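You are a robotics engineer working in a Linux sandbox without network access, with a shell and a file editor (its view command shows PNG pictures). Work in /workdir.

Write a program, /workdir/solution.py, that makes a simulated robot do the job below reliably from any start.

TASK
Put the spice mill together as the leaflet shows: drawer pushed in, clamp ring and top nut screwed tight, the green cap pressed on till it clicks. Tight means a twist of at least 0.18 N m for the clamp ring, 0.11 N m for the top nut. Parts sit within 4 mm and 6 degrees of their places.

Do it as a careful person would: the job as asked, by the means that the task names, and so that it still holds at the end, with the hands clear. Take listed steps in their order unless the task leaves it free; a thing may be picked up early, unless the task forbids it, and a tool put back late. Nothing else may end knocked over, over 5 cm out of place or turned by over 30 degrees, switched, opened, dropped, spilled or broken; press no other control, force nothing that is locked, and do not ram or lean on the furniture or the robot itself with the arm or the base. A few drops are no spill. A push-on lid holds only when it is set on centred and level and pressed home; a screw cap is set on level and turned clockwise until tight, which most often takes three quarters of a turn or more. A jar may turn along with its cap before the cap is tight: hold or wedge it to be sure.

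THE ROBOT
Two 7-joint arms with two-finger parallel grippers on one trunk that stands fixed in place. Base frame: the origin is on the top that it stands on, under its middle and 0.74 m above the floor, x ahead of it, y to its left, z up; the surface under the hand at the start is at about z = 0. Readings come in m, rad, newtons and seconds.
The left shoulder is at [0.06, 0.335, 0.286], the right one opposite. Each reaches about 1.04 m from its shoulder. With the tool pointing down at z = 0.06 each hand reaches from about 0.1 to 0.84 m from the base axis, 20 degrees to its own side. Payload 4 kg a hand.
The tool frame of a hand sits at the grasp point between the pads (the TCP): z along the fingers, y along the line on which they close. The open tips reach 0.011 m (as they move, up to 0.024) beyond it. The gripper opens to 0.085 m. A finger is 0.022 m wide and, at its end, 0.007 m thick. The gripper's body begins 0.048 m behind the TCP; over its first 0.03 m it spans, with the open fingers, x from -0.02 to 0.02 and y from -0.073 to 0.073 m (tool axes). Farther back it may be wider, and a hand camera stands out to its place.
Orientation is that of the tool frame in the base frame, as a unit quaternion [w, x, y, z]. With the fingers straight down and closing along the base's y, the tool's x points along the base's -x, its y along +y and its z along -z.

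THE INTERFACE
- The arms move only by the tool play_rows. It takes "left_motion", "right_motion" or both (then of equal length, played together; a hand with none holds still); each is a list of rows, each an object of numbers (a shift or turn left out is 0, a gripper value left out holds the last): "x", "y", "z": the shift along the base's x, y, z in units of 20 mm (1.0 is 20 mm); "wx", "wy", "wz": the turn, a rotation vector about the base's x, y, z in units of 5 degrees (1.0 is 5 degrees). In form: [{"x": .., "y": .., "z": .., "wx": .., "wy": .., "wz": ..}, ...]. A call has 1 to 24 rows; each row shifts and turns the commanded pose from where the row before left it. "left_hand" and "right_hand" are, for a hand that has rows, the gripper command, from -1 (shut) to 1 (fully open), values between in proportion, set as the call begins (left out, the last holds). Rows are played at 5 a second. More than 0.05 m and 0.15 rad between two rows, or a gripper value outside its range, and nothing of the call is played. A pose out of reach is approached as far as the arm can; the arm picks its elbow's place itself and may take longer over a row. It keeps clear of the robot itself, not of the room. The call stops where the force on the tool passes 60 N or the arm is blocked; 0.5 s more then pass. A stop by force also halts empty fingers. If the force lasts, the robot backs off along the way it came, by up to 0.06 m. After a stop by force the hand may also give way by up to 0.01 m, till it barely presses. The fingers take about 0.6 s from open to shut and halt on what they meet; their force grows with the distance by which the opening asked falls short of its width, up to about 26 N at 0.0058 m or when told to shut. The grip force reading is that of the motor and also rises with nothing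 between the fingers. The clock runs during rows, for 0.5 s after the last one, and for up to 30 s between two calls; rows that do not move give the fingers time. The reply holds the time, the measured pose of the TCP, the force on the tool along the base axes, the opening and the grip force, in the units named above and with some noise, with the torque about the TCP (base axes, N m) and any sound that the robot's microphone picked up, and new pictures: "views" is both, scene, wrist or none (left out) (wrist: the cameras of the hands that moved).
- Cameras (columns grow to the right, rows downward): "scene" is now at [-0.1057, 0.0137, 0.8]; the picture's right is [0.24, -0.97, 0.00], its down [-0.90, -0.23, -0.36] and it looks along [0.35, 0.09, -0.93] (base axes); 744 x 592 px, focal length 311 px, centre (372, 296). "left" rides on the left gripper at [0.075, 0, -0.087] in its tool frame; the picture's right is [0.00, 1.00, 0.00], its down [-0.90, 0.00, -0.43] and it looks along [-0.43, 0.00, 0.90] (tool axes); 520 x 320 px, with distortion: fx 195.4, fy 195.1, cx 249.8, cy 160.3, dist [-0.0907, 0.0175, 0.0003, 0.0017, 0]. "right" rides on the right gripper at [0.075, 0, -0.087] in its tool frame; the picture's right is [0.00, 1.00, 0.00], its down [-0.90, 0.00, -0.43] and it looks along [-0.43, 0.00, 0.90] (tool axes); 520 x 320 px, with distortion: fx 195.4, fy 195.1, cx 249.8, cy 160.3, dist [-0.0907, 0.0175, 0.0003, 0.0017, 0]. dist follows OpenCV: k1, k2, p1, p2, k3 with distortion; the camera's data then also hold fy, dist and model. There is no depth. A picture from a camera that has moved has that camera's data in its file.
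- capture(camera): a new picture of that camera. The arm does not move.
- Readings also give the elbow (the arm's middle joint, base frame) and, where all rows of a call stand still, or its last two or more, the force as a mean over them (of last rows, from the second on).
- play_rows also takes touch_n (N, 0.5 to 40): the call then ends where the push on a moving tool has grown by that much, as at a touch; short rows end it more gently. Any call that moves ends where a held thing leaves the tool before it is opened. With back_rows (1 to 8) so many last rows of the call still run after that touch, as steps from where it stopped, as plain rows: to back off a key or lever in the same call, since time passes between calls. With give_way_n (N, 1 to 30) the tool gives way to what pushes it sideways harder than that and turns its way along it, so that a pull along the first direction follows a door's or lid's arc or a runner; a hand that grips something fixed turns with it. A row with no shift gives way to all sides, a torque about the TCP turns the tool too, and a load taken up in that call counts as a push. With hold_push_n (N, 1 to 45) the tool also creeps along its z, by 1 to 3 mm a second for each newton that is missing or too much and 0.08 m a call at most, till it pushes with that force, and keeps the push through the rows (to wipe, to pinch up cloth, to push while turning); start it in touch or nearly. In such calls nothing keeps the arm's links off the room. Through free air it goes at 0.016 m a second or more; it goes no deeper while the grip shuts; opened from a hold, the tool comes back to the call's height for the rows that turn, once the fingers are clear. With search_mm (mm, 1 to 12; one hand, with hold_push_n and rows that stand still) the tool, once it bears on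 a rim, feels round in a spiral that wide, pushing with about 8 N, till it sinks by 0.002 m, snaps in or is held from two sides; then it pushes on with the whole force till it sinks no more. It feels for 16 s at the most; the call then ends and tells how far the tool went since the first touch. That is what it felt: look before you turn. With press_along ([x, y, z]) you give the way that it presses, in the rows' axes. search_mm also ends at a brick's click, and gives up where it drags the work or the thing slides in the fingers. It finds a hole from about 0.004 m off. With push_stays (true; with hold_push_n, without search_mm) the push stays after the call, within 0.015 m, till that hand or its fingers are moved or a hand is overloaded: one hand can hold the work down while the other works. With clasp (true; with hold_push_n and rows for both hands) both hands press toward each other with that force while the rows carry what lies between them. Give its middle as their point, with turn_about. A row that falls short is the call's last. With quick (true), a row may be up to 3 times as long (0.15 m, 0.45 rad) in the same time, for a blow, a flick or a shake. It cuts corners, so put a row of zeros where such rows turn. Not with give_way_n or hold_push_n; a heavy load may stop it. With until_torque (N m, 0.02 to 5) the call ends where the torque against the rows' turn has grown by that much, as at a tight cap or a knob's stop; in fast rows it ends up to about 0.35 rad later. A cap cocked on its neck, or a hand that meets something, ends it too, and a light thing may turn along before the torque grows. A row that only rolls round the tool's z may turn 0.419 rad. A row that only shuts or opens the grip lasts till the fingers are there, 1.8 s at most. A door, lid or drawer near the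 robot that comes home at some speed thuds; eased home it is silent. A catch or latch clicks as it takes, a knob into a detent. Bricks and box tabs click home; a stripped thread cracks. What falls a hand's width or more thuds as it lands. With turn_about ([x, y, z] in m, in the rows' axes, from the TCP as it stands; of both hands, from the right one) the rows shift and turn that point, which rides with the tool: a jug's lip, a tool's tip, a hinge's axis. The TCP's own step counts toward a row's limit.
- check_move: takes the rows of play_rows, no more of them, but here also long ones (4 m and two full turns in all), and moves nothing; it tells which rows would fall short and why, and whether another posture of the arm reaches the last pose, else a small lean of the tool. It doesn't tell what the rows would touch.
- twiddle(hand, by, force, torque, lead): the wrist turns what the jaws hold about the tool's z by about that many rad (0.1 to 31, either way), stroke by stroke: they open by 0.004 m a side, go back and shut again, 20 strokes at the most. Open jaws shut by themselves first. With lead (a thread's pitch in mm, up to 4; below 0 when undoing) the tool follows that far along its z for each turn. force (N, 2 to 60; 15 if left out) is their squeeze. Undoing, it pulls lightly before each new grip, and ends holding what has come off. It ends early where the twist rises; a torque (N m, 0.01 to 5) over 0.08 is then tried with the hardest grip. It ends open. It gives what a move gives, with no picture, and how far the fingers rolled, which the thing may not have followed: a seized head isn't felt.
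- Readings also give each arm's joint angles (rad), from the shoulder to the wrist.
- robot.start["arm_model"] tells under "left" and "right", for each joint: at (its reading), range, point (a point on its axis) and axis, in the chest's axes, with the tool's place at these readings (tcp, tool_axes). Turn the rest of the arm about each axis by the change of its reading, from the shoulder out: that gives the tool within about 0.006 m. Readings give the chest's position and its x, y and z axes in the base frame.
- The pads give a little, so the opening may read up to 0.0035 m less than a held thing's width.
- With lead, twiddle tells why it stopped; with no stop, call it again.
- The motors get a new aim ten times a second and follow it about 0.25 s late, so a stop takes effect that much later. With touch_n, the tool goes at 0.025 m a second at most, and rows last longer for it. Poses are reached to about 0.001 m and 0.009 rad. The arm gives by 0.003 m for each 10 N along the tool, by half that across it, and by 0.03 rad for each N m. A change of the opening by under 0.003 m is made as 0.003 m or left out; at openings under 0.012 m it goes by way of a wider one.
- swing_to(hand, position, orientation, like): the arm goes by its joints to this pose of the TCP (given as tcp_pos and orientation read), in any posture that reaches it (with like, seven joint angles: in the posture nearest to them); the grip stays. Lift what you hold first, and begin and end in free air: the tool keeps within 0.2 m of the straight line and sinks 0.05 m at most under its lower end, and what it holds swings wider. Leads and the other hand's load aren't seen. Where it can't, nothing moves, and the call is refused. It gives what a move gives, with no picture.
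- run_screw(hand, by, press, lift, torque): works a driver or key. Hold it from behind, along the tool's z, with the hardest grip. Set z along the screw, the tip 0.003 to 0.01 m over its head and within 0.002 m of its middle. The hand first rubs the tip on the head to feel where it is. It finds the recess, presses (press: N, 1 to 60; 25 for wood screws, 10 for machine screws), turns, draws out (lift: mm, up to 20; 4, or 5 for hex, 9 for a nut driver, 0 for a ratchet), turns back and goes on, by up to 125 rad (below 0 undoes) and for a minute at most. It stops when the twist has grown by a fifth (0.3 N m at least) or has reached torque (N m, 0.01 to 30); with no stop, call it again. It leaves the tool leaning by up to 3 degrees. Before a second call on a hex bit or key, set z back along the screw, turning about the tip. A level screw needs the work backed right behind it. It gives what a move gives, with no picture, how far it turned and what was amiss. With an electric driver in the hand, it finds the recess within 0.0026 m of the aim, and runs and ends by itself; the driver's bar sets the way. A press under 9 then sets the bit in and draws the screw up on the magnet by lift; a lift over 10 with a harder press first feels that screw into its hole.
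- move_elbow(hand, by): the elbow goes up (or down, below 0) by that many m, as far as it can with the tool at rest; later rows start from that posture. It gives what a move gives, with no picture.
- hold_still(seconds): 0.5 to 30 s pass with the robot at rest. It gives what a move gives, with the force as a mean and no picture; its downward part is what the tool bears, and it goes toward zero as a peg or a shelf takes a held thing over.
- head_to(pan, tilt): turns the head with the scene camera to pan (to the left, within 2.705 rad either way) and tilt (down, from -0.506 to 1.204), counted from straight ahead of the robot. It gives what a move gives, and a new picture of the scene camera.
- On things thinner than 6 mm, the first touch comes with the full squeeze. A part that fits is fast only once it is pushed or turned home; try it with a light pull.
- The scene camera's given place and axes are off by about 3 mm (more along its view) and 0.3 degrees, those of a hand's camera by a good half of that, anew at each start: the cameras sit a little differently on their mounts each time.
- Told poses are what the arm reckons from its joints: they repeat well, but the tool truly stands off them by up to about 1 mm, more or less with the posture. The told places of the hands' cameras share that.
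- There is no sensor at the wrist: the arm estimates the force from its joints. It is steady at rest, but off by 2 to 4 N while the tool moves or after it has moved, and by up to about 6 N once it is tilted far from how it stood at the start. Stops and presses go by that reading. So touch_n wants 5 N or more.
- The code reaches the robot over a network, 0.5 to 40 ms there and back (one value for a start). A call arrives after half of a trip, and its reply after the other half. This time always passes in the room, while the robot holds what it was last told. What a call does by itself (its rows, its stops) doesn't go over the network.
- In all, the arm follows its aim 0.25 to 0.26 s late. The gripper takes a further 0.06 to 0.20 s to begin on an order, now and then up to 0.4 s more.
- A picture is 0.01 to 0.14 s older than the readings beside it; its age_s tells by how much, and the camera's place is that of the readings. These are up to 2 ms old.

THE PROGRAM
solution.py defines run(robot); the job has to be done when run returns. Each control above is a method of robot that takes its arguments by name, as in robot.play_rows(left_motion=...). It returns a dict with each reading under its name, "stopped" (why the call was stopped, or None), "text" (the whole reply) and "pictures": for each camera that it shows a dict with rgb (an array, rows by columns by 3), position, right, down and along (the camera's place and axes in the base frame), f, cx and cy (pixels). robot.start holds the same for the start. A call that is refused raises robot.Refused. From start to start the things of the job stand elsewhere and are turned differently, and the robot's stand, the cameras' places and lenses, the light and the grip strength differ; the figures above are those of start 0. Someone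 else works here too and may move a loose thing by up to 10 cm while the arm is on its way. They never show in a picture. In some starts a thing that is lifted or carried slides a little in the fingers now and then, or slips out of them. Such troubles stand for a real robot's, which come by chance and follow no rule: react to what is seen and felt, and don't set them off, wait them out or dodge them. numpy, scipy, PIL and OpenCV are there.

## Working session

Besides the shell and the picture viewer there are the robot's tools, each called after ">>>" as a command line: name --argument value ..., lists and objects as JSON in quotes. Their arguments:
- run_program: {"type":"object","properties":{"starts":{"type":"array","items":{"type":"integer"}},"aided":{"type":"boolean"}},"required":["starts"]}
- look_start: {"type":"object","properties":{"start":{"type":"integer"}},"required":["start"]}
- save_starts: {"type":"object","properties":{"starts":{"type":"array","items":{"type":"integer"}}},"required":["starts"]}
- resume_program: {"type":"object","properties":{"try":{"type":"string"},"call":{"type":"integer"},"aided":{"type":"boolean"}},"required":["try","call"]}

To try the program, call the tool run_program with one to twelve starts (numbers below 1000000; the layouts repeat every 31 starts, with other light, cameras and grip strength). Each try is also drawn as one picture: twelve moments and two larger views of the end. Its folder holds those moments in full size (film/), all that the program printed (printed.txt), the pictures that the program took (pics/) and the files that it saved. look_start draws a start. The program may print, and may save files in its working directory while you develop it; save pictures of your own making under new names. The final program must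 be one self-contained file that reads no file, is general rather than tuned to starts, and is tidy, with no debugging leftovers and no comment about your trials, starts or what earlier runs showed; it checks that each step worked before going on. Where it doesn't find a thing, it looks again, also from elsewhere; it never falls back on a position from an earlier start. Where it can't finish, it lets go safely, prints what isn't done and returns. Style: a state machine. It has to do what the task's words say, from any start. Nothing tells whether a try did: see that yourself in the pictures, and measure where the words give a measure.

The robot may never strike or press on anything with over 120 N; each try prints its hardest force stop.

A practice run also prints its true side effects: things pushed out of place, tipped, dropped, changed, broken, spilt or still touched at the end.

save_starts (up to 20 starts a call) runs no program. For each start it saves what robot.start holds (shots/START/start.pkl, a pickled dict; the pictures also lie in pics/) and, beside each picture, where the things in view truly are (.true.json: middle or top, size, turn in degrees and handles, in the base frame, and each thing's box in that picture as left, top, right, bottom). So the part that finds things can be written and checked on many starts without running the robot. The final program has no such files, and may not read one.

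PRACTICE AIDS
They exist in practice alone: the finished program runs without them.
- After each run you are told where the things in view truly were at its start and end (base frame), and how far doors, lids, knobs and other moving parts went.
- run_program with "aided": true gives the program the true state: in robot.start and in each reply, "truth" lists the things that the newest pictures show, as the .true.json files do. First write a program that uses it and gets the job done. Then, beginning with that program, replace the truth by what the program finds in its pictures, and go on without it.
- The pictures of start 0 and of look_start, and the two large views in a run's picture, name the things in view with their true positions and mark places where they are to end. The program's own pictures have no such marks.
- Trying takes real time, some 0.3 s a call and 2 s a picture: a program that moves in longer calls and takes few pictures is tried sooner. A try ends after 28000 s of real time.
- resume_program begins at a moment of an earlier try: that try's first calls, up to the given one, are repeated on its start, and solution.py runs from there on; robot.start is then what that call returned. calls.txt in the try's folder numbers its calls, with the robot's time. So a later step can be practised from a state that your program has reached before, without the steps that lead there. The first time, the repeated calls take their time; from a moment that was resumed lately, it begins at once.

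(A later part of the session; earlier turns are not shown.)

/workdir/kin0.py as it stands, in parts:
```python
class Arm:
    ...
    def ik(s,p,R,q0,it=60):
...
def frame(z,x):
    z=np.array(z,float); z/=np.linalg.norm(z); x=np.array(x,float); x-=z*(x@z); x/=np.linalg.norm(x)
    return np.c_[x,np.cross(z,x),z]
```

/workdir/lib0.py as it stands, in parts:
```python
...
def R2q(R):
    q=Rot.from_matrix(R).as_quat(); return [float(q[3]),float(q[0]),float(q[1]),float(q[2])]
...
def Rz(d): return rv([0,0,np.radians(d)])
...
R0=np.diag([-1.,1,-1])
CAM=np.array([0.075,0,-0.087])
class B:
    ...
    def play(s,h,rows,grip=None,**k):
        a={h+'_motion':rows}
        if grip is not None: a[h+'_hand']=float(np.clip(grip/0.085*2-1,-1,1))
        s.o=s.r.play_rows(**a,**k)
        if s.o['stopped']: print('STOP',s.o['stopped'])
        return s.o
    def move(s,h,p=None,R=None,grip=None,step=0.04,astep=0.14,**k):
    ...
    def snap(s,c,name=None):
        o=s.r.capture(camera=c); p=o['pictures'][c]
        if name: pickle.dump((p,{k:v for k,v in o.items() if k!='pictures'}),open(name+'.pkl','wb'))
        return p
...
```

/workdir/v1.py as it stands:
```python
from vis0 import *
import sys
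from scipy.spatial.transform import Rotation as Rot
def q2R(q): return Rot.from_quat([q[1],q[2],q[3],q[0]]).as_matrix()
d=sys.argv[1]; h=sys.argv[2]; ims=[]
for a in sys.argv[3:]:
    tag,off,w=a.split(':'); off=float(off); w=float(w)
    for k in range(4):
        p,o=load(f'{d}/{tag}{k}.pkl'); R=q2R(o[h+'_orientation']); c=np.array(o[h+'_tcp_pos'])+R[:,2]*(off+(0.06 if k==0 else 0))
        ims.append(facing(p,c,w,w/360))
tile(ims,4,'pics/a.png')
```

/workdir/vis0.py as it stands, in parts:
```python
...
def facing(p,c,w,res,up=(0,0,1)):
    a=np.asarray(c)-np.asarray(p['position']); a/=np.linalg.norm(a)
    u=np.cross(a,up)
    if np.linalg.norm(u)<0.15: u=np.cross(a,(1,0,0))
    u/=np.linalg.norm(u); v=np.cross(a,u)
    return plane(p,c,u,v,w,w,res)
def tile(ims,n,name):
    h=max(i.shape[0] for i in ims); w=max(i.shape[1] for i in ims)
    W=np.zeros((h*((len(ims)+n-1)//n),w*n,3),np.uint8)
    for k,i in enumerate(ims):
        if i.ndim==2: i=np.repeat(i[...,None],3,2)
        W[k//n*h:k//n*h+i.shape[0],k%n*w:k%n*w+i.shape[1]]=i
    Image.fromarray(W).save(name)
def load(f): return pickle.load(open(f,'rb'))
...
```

View /workdir/pics/a.png

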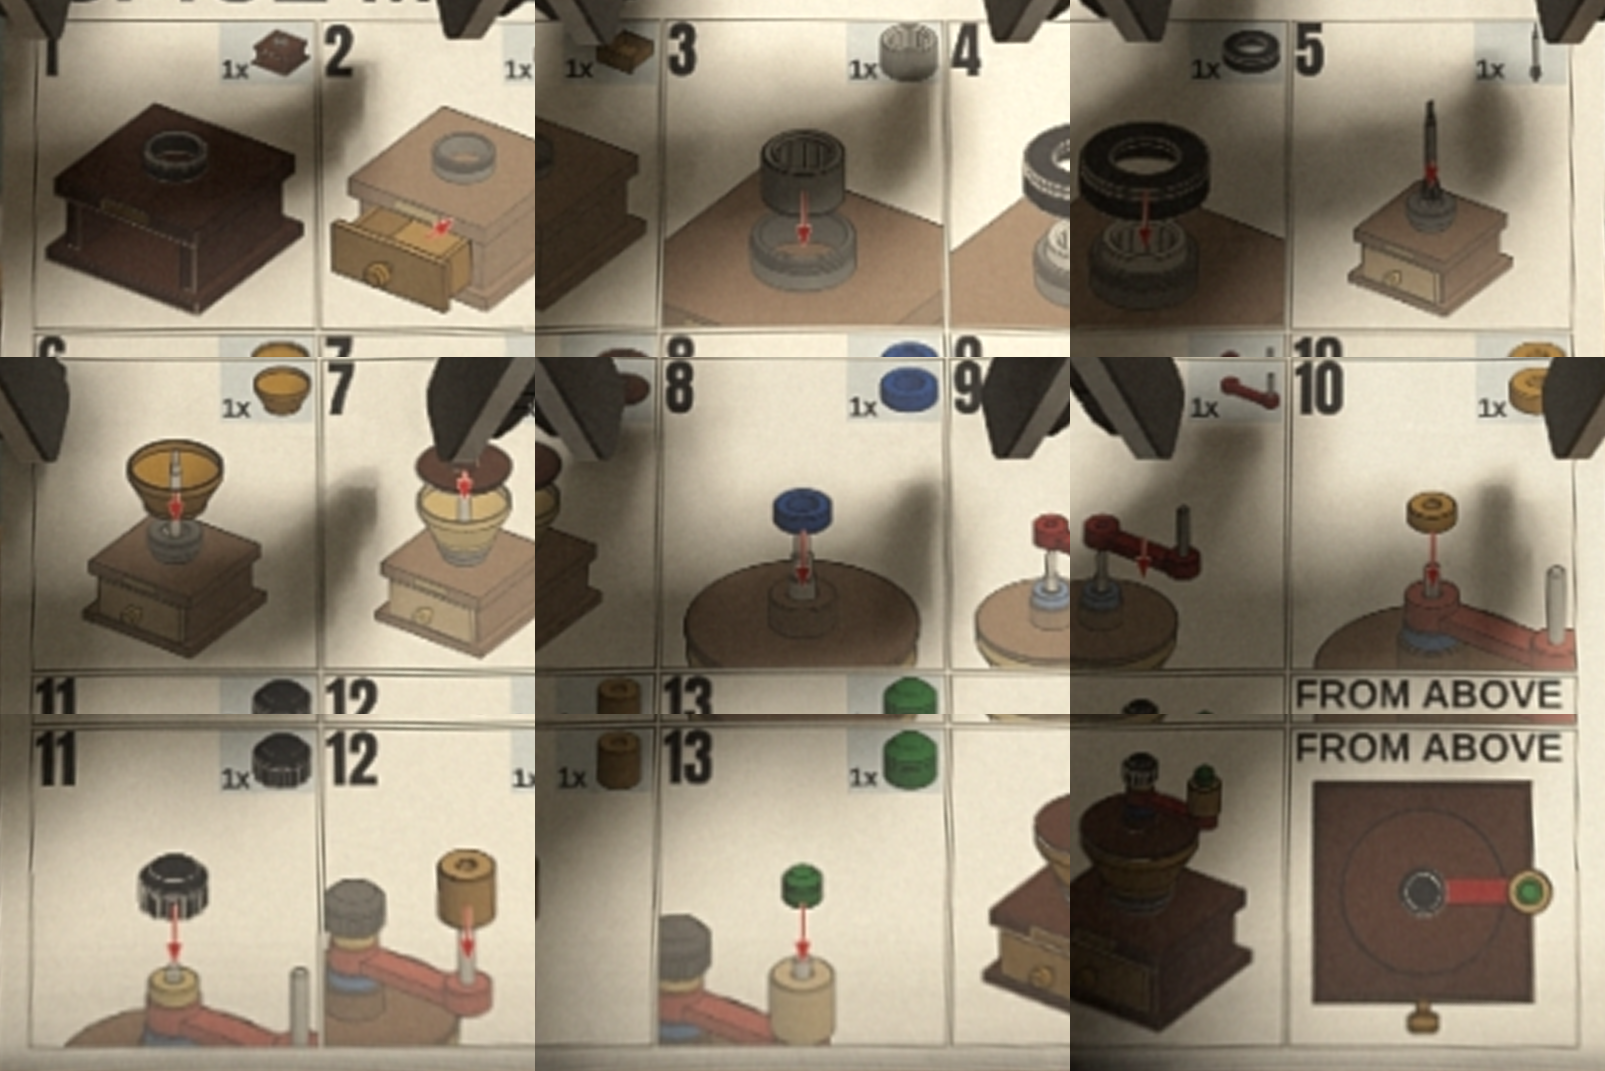

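```bash
cd /workdir; sed -i "s/{k:v for k,v in o.items() if k!='pictures'}/{k:v for k,v in {**s.o,**o}.items() if k!='pictures'}/" lib0.py; python3 -c "
from vis0 import *
d='runs/005_start0'
print(load(d+'/washer0.pkl')[1].keys())
ims=[]
for tag,c,w,off,up in [('washer',[0.373,0.276,0.016],0.05,0.02,0.03),('collar',[0.322,0.277,0.016],0.05,0.02,0.03),('spindle',[0.39,0.22,0.078],0.17,0.03,0.05)]:
    C=[c,c,[0.4,-0.025,0.3+up-off],np.array([0.4,0.06 if tag=='spindle' else -0.025,0.31])+off*np.array([0,-.94,-.34])]
    for k in range(4): ims.append(facing(load(f'{d}/{tag}{k}.pkl')[0],C[k],w,w/360))
tile(ims,4,'pics/b.png')
"
```

```text
dict_keys(['stopped', 'text', 'taken', 'truth'])
```

View /workdir/pics/b.png

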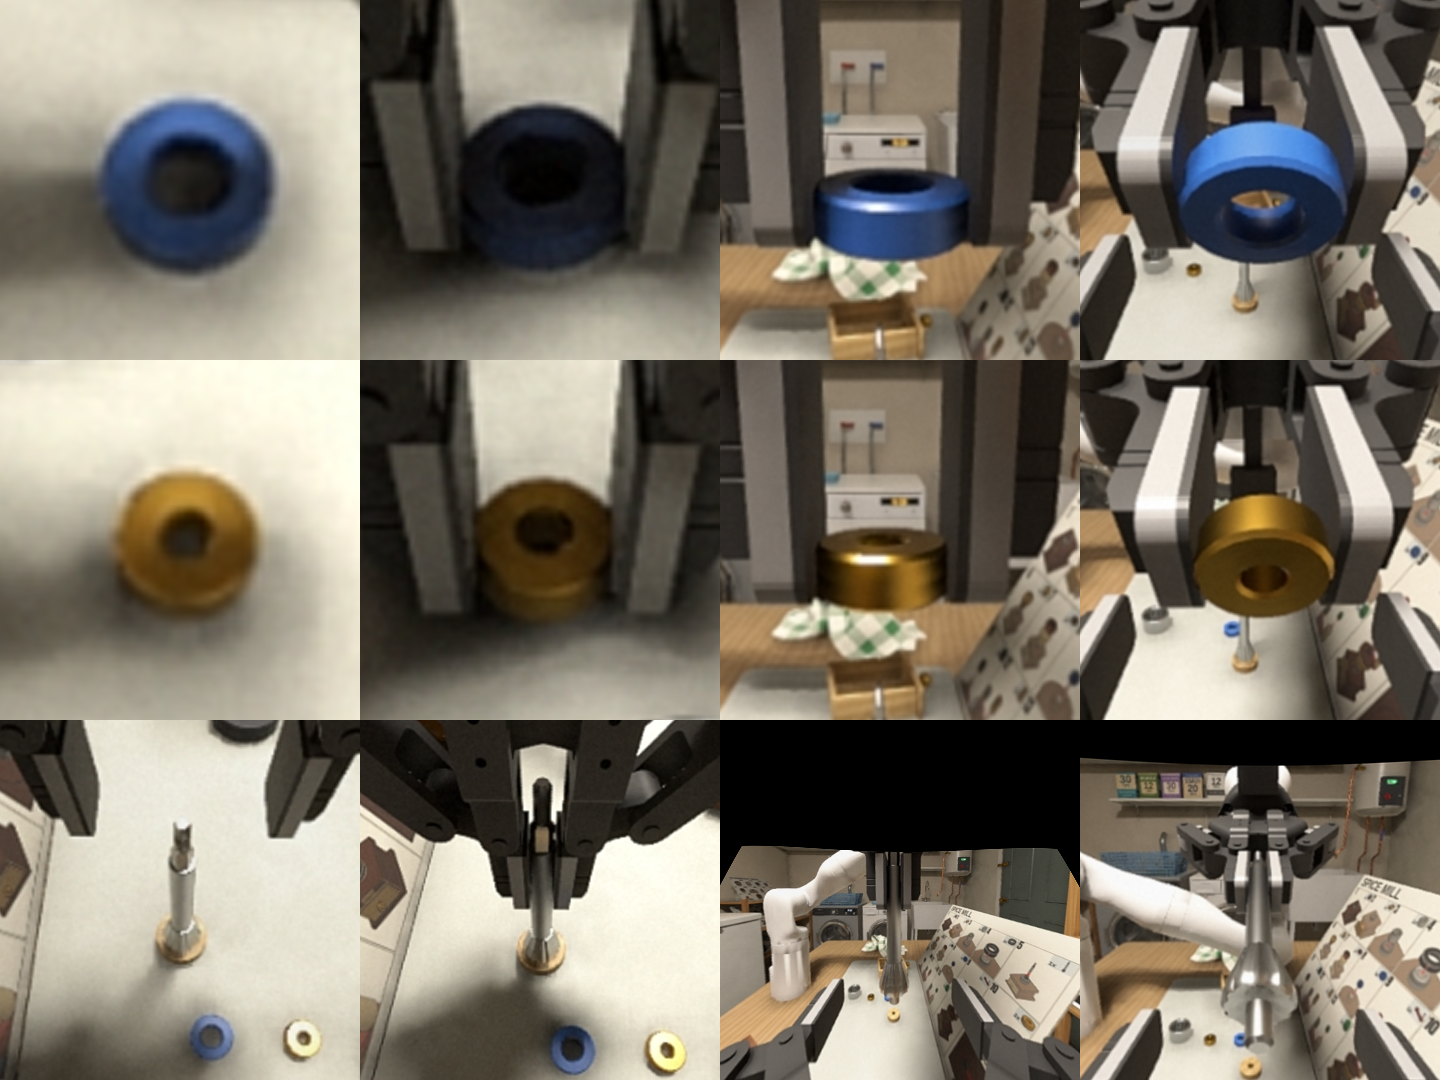

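```bash
cd /workdir; cat > ex4.py <<'E'
def run(robot):
    t0=time.time()
    b=B(robot); T={}
    for t in robot.start['truth']: T[t['name']]=t
    A={h:Arm(robot.start['arm_model'][h],np.array(robot.start['chest position'])) for h in('left','right')}
    seed=[0,0.3,0,1.8,0,1.0,0]
    def swing(h,p,R):
        q,e=A[h].ik(np.array(p,float),R,seed)
        b.o=robot.swing_to(hand=h,position=[float(x) for x in p],orientation=R2q(R),like=[float(x) for x in np.clip(q,-3.05,3.05)])
    def show(h,name,z,tag,yaw=None,pos=None,op=None,off=0.015,w=0.0):
        g='right' if h=='left' else 'left'; s=1 if h=='left' else -1
        c=np.array(T[name]['centre']) if pos is None else np.array(pos); R=frame([0,0,-1],[0,-s,0]) if yaw is None else Rz(yaw)@R0
        op=op or min(0.085,T[name]['size'][0]+0.03)
        swing(h,[c[0],c[1],0.33],R)
        b.move(h,[c[0],c[1],z+0.06],R,grip=op); b.snap(h,tag+'0')
        b.move(h,[c[0],c[1],z],R,step=0.02)
        b.play(h,[{}],grip=0); b.show(h,name); b.snap(h,tag+'1')
        b.move(h,[c[0],c[1],0.37],R)
        b.move(h,[0.4,(-0.025+w)*s,0.32+off+w],frame([0,0,-1],[0,-s,0])); b.snap(g,tag+'2')
        b.move(h,[0.4,(-0.025+off+w+0.01)*s,0.325+w/2],frame([0,-s*.94,-.34],[0,-s,0])); b.snap(g,tag+'3')
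        b.move(h,[0.4,0.04*s,0.37],frame([0,0,-1],[0,-s,0]))
        b.move(h,[c[0],c[1],0.37],R); b.move(h,[c[0],c[1],z+0.0005],R)
        b.play(h,[{}],grip=op)
        b.move(h,[c[0],c[1],0.35],R)
    if abs(T['spice mill box']['centre'][1]-0.215)<0.01:
        swing('right',[0.4,0,0.25],frame([0,1,0],[0,0,1]))
        show('left','burr ring',0.041,'burr',yaw=90)
        show('left','clamp ring',0.024,'clamp',yaw=90,w=0.01)
        show('left','mill spindle',0.135,'spindle',yaw=90,off=0.06,w=0.0)
        print(time.time()-t0,b.o['time'])
        h='left'
        swing(h,[0.35,0.3,0.3],Rz(90)@R0); b.show(h)
        for i in range(3): b.play(h,[{}]); b.show(h,'zero')
        for i in range(6): b.play(h,[{'x':0.015}]); b.show(h,'+.3')
        for i in range(6): b.play(h,[{'x':-0.015}]); b.show(h,'-.3')
        for i in range(2):
            b.play(h,[{'y':2}]*2); b.show(h,'+80')
            b.play(h,[{'y':-2}]*2); b.show(h,'-80')
        b.play(h,[{}]*3); b.show(h,'zero')
    else:
        swing('left',[0.4,0,0.25],frame([0,-1,0],[0,0,1]))
        show('right','top nut',0.037,'nut',yaw=-90,off=0.02)
        show('right','crank knob',0.045,'knob',yaw=-90,off=0.02)
        show('right','hopper lid',0.048,'lid',yaw=-90,op=0.05,off=0.025,w=0.02)
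        show('right','mill crank',0.037,'crank',yaw=-2,op=0.04,off=0.01,w=0.03,pos=[0.201,-0.12])
    print(time.time()-t0,b.o['time'])
E
cat lib0.py kin0.py ex4.py > solution.py
```

```text
(no output)
```

>>> run_program --starts '[11,13]' --aided true

```text
start 11: the program ran to its end; ended at 104 s after 70 calls; force stops 0; side effects: none; picture: runs/006_start11/film.png
truly, at the start (base frame, m): spice mill box middle [0.307, 0.215, 0.053], turned 9.0 degrees; mill drawer middle [0.319, 0.487, 0.032], turned 88.0 degrees; burr ring middle [0.348, 0.397, 0.023], turned 104.0 degrees; mill spindle middle [0.39, 0.32, 0.078], turned -90.0 degrees; mill hopper middle [0.496, 0.044, 0.031], turned -61.0 degrees; hopper lid middle [0.367, -0.217, 0.024], turned 119.0 degrees; thrust washer middle [0.417, 0.254, 0.016], turned 28.0 degrees; mill crank middle [0.231, -0.016, 0.035], turned -65.0 degrees; lock collar middle [0.207, 0.384, 0.016], turned -155.0 degrees; crank knob middle [0.222, -0.227, 0.025], turned -145.0 degrees; clamp ring middle [0.159, 0.152, 0.008], turned 35.0 degrees; top nut middle [0.256, -0.131, 0.021], turned -139.0 degrees; knob cap middle [0.201, -0.12, 0.019], turned 7.0 degrees; spice mill leaflet middle [0.58, 0.36, 0.133], turned -90.0 degrees; white work board middle [0.34, 0.17, 0.012], turned -90.0 degrees
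truly, at the end (base frame, m): spice mill box middle [0.307, 0.215, 0.053], turned 9.0 degrees; mill drawer middle [0.319, 0.487, 0.032], turned 88.0 degrees; burr ring middle [0.348, 0.396, 0.023], turned 105.0 degrees; mill spindle middle [0.365, 0.293, 0.02], turned -157.0 degrees; mill hopper middle [0.496, 0.044, 0.031], turned -61.0 degrees; hopper lid middle [0.367, -0.217, 0.024], turned 119.0 degrees; thrust washer middle [0.417, 0.254, 0.016], turned 28.0 degrees; mill crank middle [0.231, -0.016, 0.035], turned -65.0 degrees; lock collar middle [0.207, 0.384, 0.016], turned -155.0 degrees; crank knob middle [0.222, -0.227, 0.025], turned -145.0 degrees; clamp ring middle [0.159, 0.152, 0.008], turned 35.0 degrees; top nut middle [0.256, -0.131, 0.021], turned -139.0 degrees; knob cap middle [0.201, -0.12, 0.019], turned 7.0 degrees; white work board middle [0.34, 0.17, 0.012], turned -90.0 degrees; spice mill leaflet middle [0.58, 0.36, 0.133], turned -90.0 degrees
.005, -0.319, 1.892, 0.0, 1.258, 1.477]
+.3 t 93.2 [0.3506, 0.3002, 0.2995] [0.0, -0.707, 0.707, 0.001] F [-1.2, 0.6, 2.0] M [-0.1, -0.1, -0.07] op 0.0532 0.2 q [-0.225, -0.005, -0.319, 1.892, 0.0, 1.258, 1.477]
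+.3 t 93.9 [0.3519, 0.3005, 0.2996] [0.0, -0.707, 0.707, 0.001] F [-1.1, 0.9, 2.0] M [-0.12, -0.11, -0.08] op 0.0532 0.1 q [-0.225, -0.003, -0.319, 1.888, 0.0, 1.258, 1.477]
+.3 t 94.6 [0.3519, 0.3005, 0.2996] [0.0, -0.707, 0.707, 0.001] F [-1.1, 0.8, 2.0] M [-0.11, -0.11, -0.09] op 0.0532 0.1 q [-0.225, -0.003, -0.319, 1.888, 0.0, 1.258, 1.477]
-.3 t 95.3 [0.3519, 0.3005, 0.2996] [0.0, -0.707, 0.707, 0.001] F [-1.1, 0.8, 1.9] M [-0.09, -0.11, -0.09] op 0.0532 0.0 q [-0.225, -0.003, -0.319, 1.888, 0.0, 1.258, 1.477]
-.3 t 96.0 [0.3519, 0.3005, 0.2996] [0.0, -0.707, 0.707, 0.001] F [-1.1, 0.7, 2.0] M [-0.09, -0.11, -0.08] op 0.0532 0.2 q [-0.225, -0.003, -0.319, 1.888, 0.0, 1.258, 1.477]
-.3 t 96.7 [0.3507, 0.3, 0.2996] [0.0, -0.707, 0.707, 0.001] F [-0.4, 1.2, 2.2] M [-0.16, -0.02, -0.07] op 0.0532 0.1 q [-0.225, -0.005, -0.319, 1.892, 0.0, 1.257, 1.477]
-.3 t 97.4 [0.3507, 0.3, 0.2996] [0.0, -0.707, 0.707, 0.001] F [-0.3, 1.1, 2.4] M [-0.15, -0.01, -0.07] op 0.0532 0.1 q [-0.225, -0.005, -0.319, 1.892, 0.0, 1.257, 1.477]
-.3 t 98.1 [0.3507, 0.3, 0.2996] [0.0, -0.707, 0.707, 0.001] F [-0.3, 1.2, 2.3] M [-0.15, 0.0, -0.07] op 0.0532 0.0 q [-0.225, -0.005, -0.319, 1.892, 0.0, 1.258, 1.477]
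-.3 t 98.8 [0.3499, 0.2999, 0.2996] [0.0, -0.707, 0.707, 0.001] F [-0.4, 1.2, 1.9] M [-0.15, -0.03, -0.08] op 0.0532 0.1 q [-0.225, -0.009, -0.319, 1.894, -0.002, 1.257, 1.477]
+80 t 99.9 [0.35, 0.3804, 0.3] [-0.001, -0.707, 0.707, 0.001] F [-1.0, -1.7, 2.3] M [0.27, -0.21, -0.03] op 0.0532 0.1 q [-0.351, -0.005, -0.173, 1.89, -0.002, 1.258, 1.749]
-80 t 100.9 [0.3495, 0.2998, 0.2996] [0.001, -0.706, 0.708, 0.002] F [-1.8, -0.1, 2.8] M [0.02, -0.24, -0.13] op 0.0532 0.1 q [-0.209, -0.009, -0.307, 1.894, 0.0, 1.258, 1.475]
+80 t 102.0 [0.3495, 0.38, 0.2997] [-0.001, -0.707, 0.707, 0.001] F [0.3, -0.9, 1.9] M [0.08, 0.14, -0.05] op 0.0532 0.1 q [-0.337, -0.005, -0.161, 1.892, -0.002, 1.258, 1.747]
-80 t 103.0 [0.3493, 0.2999, 0.3003] [0.001, -0.706, 0.708, 0.002] F [-0.6, -1.5, 1.8] M [0.2, -0.12, -0.13] op 0.0532 0.0 q [-0.197, -0.01, -0.295, 1.894, 0.0, 1.26, 1.475]
zero t 104.1 [0.3494, 0.3004, 0.3003] [0.0, -0.707, 0.707, 0.001] F [-0.6, -1.4, 1.8] M [0.19, -0.12, -0.12] op 0.0532 0.1 q [-0.199, -0.01, -0.293, 1.894, -0.002, 1.26, 1.478]
135.57011437416077 104.1

start 13: the program ran to its end; ended at 116 s after 65 calls; force stops 0; side effects: none; picture: runs/006_start13/film.png
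truly, at the start (base frame, m): spice mill box middle [0.191, 0.119, 0.052], turned 66.0 degrees; mill drawer middle [0.341, 0.484, 0.032], turned -114.0 degrees; burr ring middle [0.189, 0.405, 0.018], turned 65.0 degrees; mill spindle middle [0.39, 0.32, 0.078], turned -90.0 degrees; mill hopper middle [0.505, -0.055, 0.03], turned 174.0 degrees; hopper lid middle [0.351, 0.051, 0.024], turned -6.0 degrees; thrust washer middle [0.383, 0.389, 0.016], turned 79.0 degrees; mill crank middle [0.201, -0.12, 0.035], turned -2.0 degrees; lock collar middle [0.321, 0.375, 0.016], turned -179.0 degrees; crank knob middle [0.288, -0.133, 0.025], turned 177.0 degrees; clamp ring middle [0.321, 0.311, 0.02], turned 127.0 degrees; top nut middle [0.294, -0.228, 0.021], turned -3.0 degrees; knob cap middle [0.163, -0.216, 0.008], turned 80.0 degrees; spice mill leaflet middle [0.58, 0.36, 0.133], turned -90.0 degrees; white work board middle [0.34, 0.17, 0.012], turned -90.0 degrees; yellow t-shirt middle [0.31, -0.397, 0.032], its own corners (two of the hem, then the upper outer ends) [[0.315, -0.476, 0.001], [0.306, -0.404, 0.001], [0.409, -0.348, 0.001], [0.234, -0.452, 0.001]], the middle of its top edge [0.333, -0.313, 0.005], 20% lying open
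truly, at the end (base frame, m): spice mill box middle [0.19, 0.119, 0.052], turned 66.0 degrees; mill drawer middle [0.341, 0.484, 0.032], turned -114.0 degrees; burr ring middle [0.189, 0.405, 0.018], turned 65.0 degrees; mill spindle middle [0.39, 0.32, 0.078], turned -90.0 degrees; mill hopper middle [0.505, -0.055, 0.03], turned 174.0 degrees; hopper lid middle [0.351, 0.051, 0.024], turned -6.0 degrees; thrust washer middle [0.383, 0.389, 0.016], turned 79.0 degrees; mill crank middle [0.194, -0.185, 0.017], turned 16.0 degrees; lock collar middle [0.321, 0.375, 0.016], turned -179.0 degrees; crank knob middle [0.288, -0.132, 0.025], turned 177.0 degrees; clamp ring middle [0.321, 0.311, 0.02], turned 127.0 degrees; top nut middle [0.295, -0.227, 0.021], turned -11.0 degrees; knob cap middle [0.163, -0.216, 0.008], turned 80.0 degrees; white work board middle [0.34, 0.17, 0.012], turned -90.0 degrees; spice mill leaflet middle [0.58, 0.36, 0.133], turned -90.0 degrees; yellow t-shirt middle [0.31, -0.397, 0.032], its own corners (two of the hem, then the upper outer ends) [[0.315, -0.476, 0.001], [0.306, -0.404, 0.001], [0.409, -0.348, 0.001], [0.234, -0.452, 0.001]], the middle of its top edge [0.333, -0.313, 0.005], 20% lying open
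top nut t 25.8 [0.2952, -0.2281, 0.0367] [0.001, 0.708, 0.706, -0.003] F [0.0, -1.1, 0.5] M [0.23, 0.12, -0.24] op 0.028 44.5 q [0.365, 0.501, -0.058, 2.461, 0.173, 0.188, 0.981]
crank knob t 49.8 [0.2879, -0.1331, 0.0457] [0.002, 0.709, 0.705, 0.002] F [0.1, -0.4, -1.7] M [0.05, 0.16, -0.14] op 0.026 44.9 q [0.543, 0.52, -0.22, 2.318, 0.353, 0.33, 0.494]
STOP stopped in row 5 (left hand): the arm was blocked (hand on the other arm); the commanded pose is now the measured one
STOP stopped in row 5 (left hand): the arm was blocked (hand on the other arm); the commanded pose is now the measured one
hopper lid t 75.2 [0.3626, 0.0568, 0.1759] [0.0, 0.709, 0.705, 0.026] F [4.6, -3.7, 8.0] M [0.15, 0.21, -0.13] op 0.0 31.9 q [0.852, 0.522, -0.086, 1.607, 0.061, 0.963, 0.606]
STOP stopped in row 9 (left hand): the arm was blocked (hand on the other arm); the commanded pose is now the measured one
mill crank t 99.1 [0.2019, -0.1204, 0.0368] [-0.001, 0.017, 1.0, 0.0] F [0.1, -1.7, 0.9] M [0.32, 0.29, 0.08] op 0.014 45.0 q [0.866, 0.503, -0.133, 2.473, 0.349, 0.182, 1.78]
STOP stopped in row 9 (right hand): the held thing left the tool; the commanded pose is now the measured one
STOP stopped in row 1 (right hand): the held thing left the tool; the commanded pose is now the measured one
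155.65834736824036 116.3
```

```bash
cd /workdir; python3 v1.py runs/006_start11 left burr:0.018:0.07 clamp:0.016:0.09 spindle:0.057:0.16 && cp pics/a.png pics/b.png && python3 v1.py runs/006_start13 right nut:0.016:0.055 knob:0.02:0.055 crank:0.005:0.12; head -8 runs/006_start11/printed.txt
```

```text
burr ring t 14.1 [0.3484, 0.3977, 0.0411] [0.003, 0.708, -0.706, 0.002] F [-0.5, -2.5, 1.3] M [0.41, -0.03, -0.15] op 0.0348 44.2 q [-0.326, 0.522, -0.112, 2.334, 0.171, 0.297, 1.635]
clamp ring t 42.6 [0.1598, 0.1514, 0.092] [-0.001, -0.706, 0.708, 0.002] F [-2.5, -1.8, 0.6] M [0.33, -0.34, -0.01] op 0.0 35.7 q [0.194, 0.468, -1.121, 2.529, 0.85, 0.569, -0.463]
mill spindle t 71.3 [0.3902, 0.32, 0.1346] [-0.002, 0.71, -0.704, 0.003] F [-1.6, -0.9, 1.8] M [0.03, -0.24, -0.08] op 0.0109 44.8 q [-0.075, 0.314, -0.122, 2.14, 0.058, 0.682, 1.477]
117.51723980903625 87.0
 t 88.3 [0.3497, 0.2997, 0.2998] [0.001, -0.706, 0.708, 0.001] F [-0.6, 0.4, 1.9] M [-0.08, -0.02, -0.08] op 0.0532 0.0 q [-0.223, -0.01, -0.319, 1.894, 0.0, 1.257, 1.477]
zero t 89.0 [0.3498, 0.2999, 0.2997] [0.0, -0.707, 0.707, 0.001] F [-0.4, 0.6, 2.0] M [-0.1, 0.01, -0.08] op 0.0532 0.1 q [-0.225, -0.009, -0.319, 1.894, -0.002, 1.258, 1.477]
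zero t 89.7 [0.3498, 0.3, 0.2996] [0.0, -0.707, 0.707, 0.001] F [-0.4, 0.6, 2.0] M [-0.1, 0.02, -0.07] op 0.0532 0.1 q [-0.225, -0.009, -0.319, 1.894, -0.002, 1.258, 1.477]
zero t 90.4 [0.3498, 0.3, 0.2997] [0.0, -0.707, 0.707, 0.001] F [-0.6, 0.5, 2.1] M [-0.09, -0.03, -0.08] op 0.0532 0.0 q [-0.225, -0.009, -0.319, 1.894, -0.002, 1.258, 1.477]
```

View /workdir/pics/b.png

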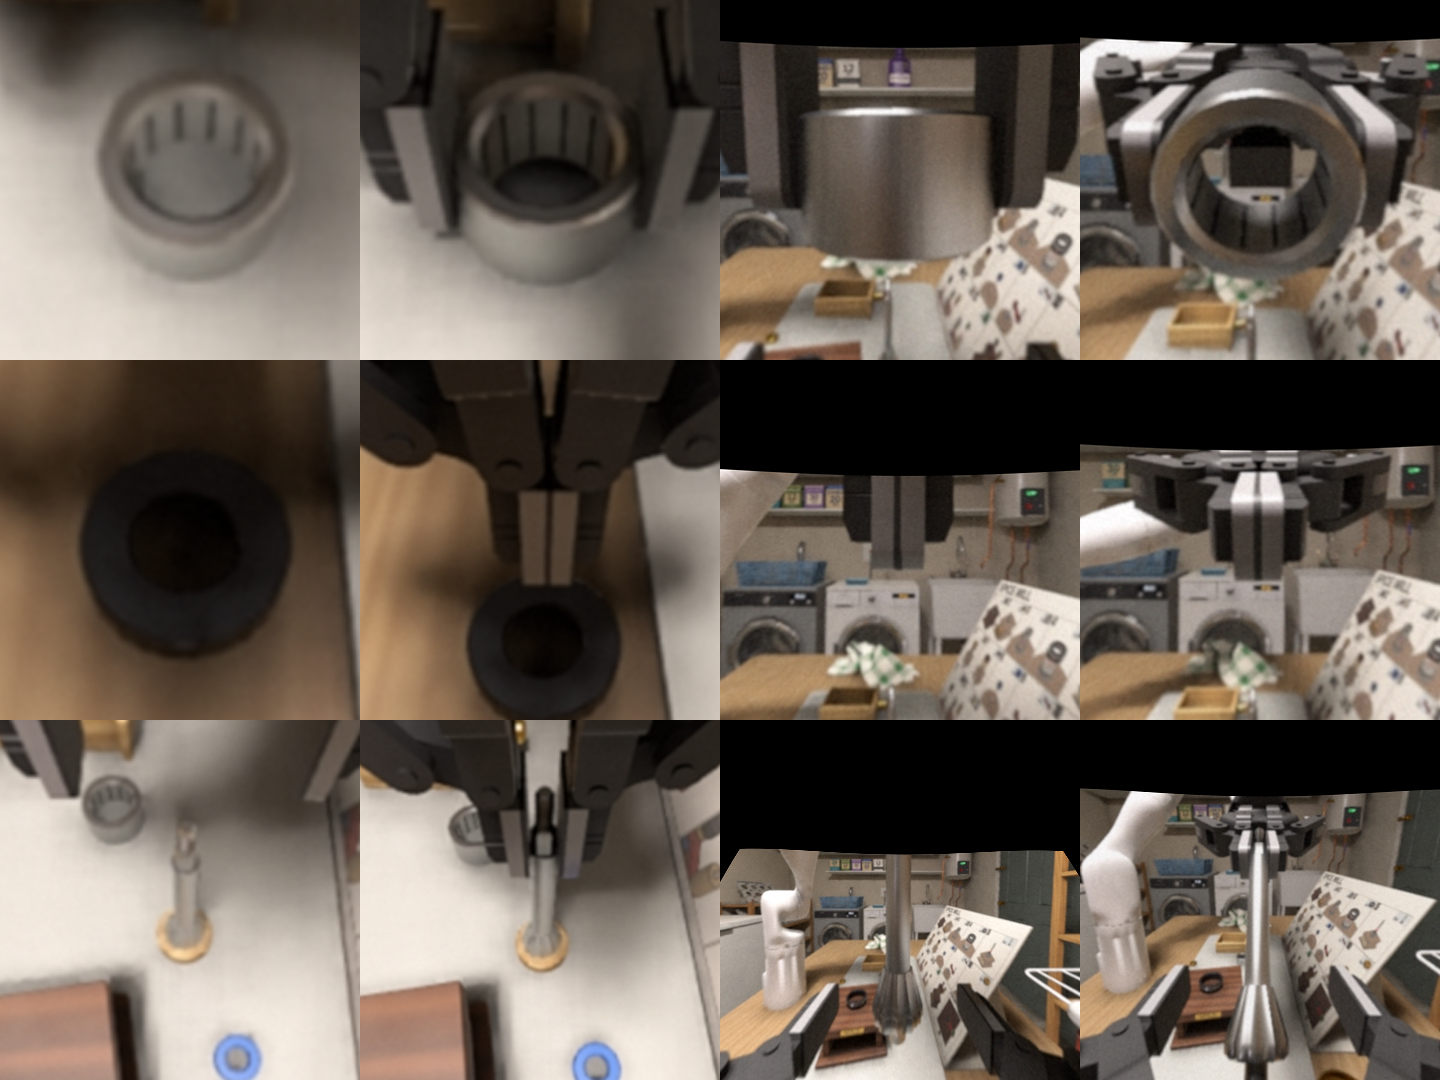

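View /workdir/pics/a.png

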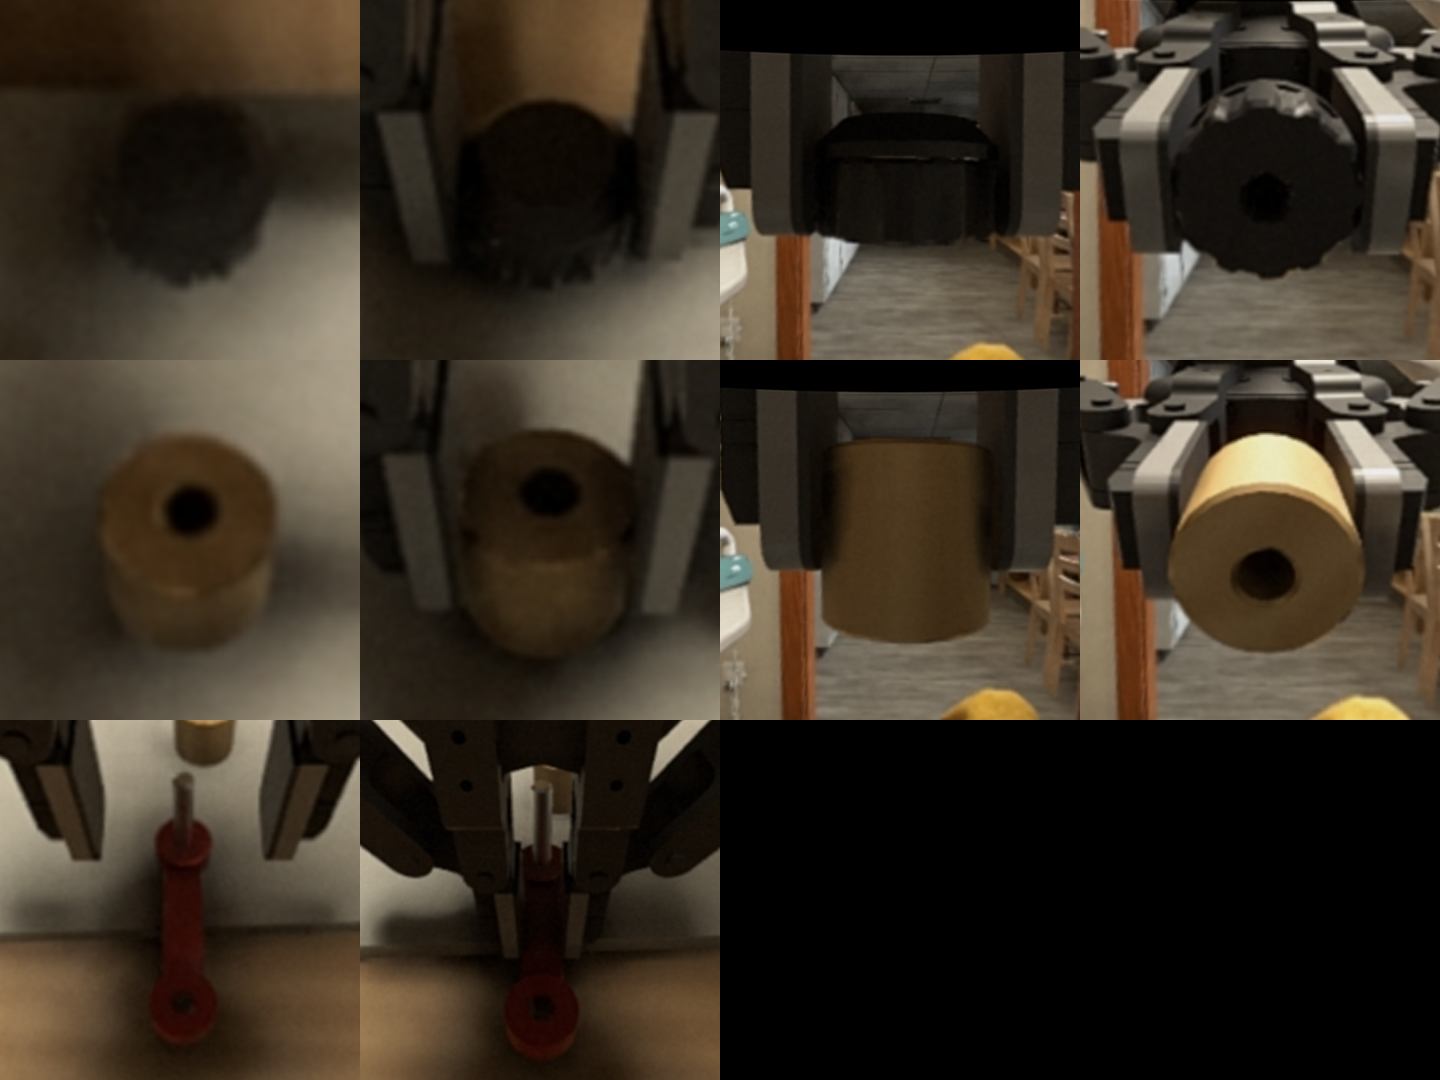

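```bash
cd /workdir; cat > ex5.py <<'E'
def run(robot):
    t0=time.time()
    b=B(robot); T={}
    for t in robot.start['truth']: T[t['name']]=t
    A={h:Arm(robot.start['arm_model'][h],np.array(robot.start['chest position'])) for h in('left','right')}
    seed=[0,0.3,0,1.8,0,1.0,0]
    def swing(h,p,R):
        q,e=A[h].ik(np.array(p,float),R,seed)
        print(h,np.round(q,2),round(e,4))
        b.o=robot.swing_to(hand=h,position=[float(x) for x in p],orientation=R2q(R),like=[float(x) for x in np.clip(q,-3.05,3.05)])
    def look(h,c,az,pitch,el,dist,tag,up=0.3,below=True):
        a=np.array([np.cos(np.radians(az)),np.sin(np.radians(az)),0]); Z=np.array([0,0,1.])
        z=a*np.cos(np.radians(pitch))-Z*np.sin(np.radians(pitch))
        x=-a*np.sin(np.radians(pitch))-Z*np.cos(np.radians(pitch))
        R=frame(z,x if below else -x)
        cam=np.array(c)-dist*(a*np.cos(np.radians(el))-Z*np.sin(np.radians(el)))
        p=cam-R@CAM
        if up: swing(h,[p[0],p[1],max(up,p[2])],R)
        b.move(h,p,R); b.show(h,tag); b.snap(h,tag)
        if up: b.move(h,[p[0],p[1],max(up,p[2])],R)
    C=lambda n:np.array(T[n]['centre'])
    bx=C('spice mill box')
    if abs(bx[1]-0.215)<0.01:
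        swing('right',[0.3,-0.35,0.35],Rz(-90)@R0)
        look('left',bx+[0,0,0.035],-81,80,90,0.11,'box0')
        look('left',C('mill drawer'),-92,90,90,0.15,'dr0')
        look('left',C('mill drawer'),-92,70,50,0.2,'dr1')
        look('left',C('mill spindle')+[0,0,0.065],-60,75,80,0.09,'sp0')
        swing('left',[0.3,0.45,0.35],Rz(90)@R0)
        look('right',bx+[0,0,0.0],99,60,30,0.2,'box1')
        look('right',bx+[0,0,0.035],99,50,40,0.09,'box2')
        look('right',C('mill crank')+[0,0,-0.01],115,70,80,0.08,'cr0')
        look('right',C('mill crank')+[0,0,-0.01],25,55,40,0.09,'cr1')
    elif abs(bx[1]-0.111)<0.01:
        swing('right',[0.3,-0.35,0.35],Rz(-90)@R0)
        look('left',C('mill spindle')+[0,0,0.05],-60,40,10,0.07,'sp1',up=0.35)
        look('left',C('mill spindle')+[0,0,0.05],-80,45,45,0.06,'sp2',up=0.35)
        look('left',C('mill drawer'),31,70,50,0.2,'dr2')
        swing('left',[0.3,0.45,0.35],Rz(90)@R0)
        look('right',C('mill hopper'),70,55,25,0.17,'ho0')
        look('right',C('mill hopper'),70,85,90,0.13,'ho1')
        look('right',C('hopper lid'),40,55,35,0.12,'lid0')
        look('right',C('hopper lid'),40,75,85,0.08,'lid1')
    else:
        look('right',C('knob cap'),60,55,55,0.06,'cap0')
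        look('right',C('knob cap'),60,70,82,0.07,'cap1')
    print(time.time()-t0,b.o['time'])
E
cat lib0.py kin0.py ex5.py > solution.py
```

```text
(no output)
```

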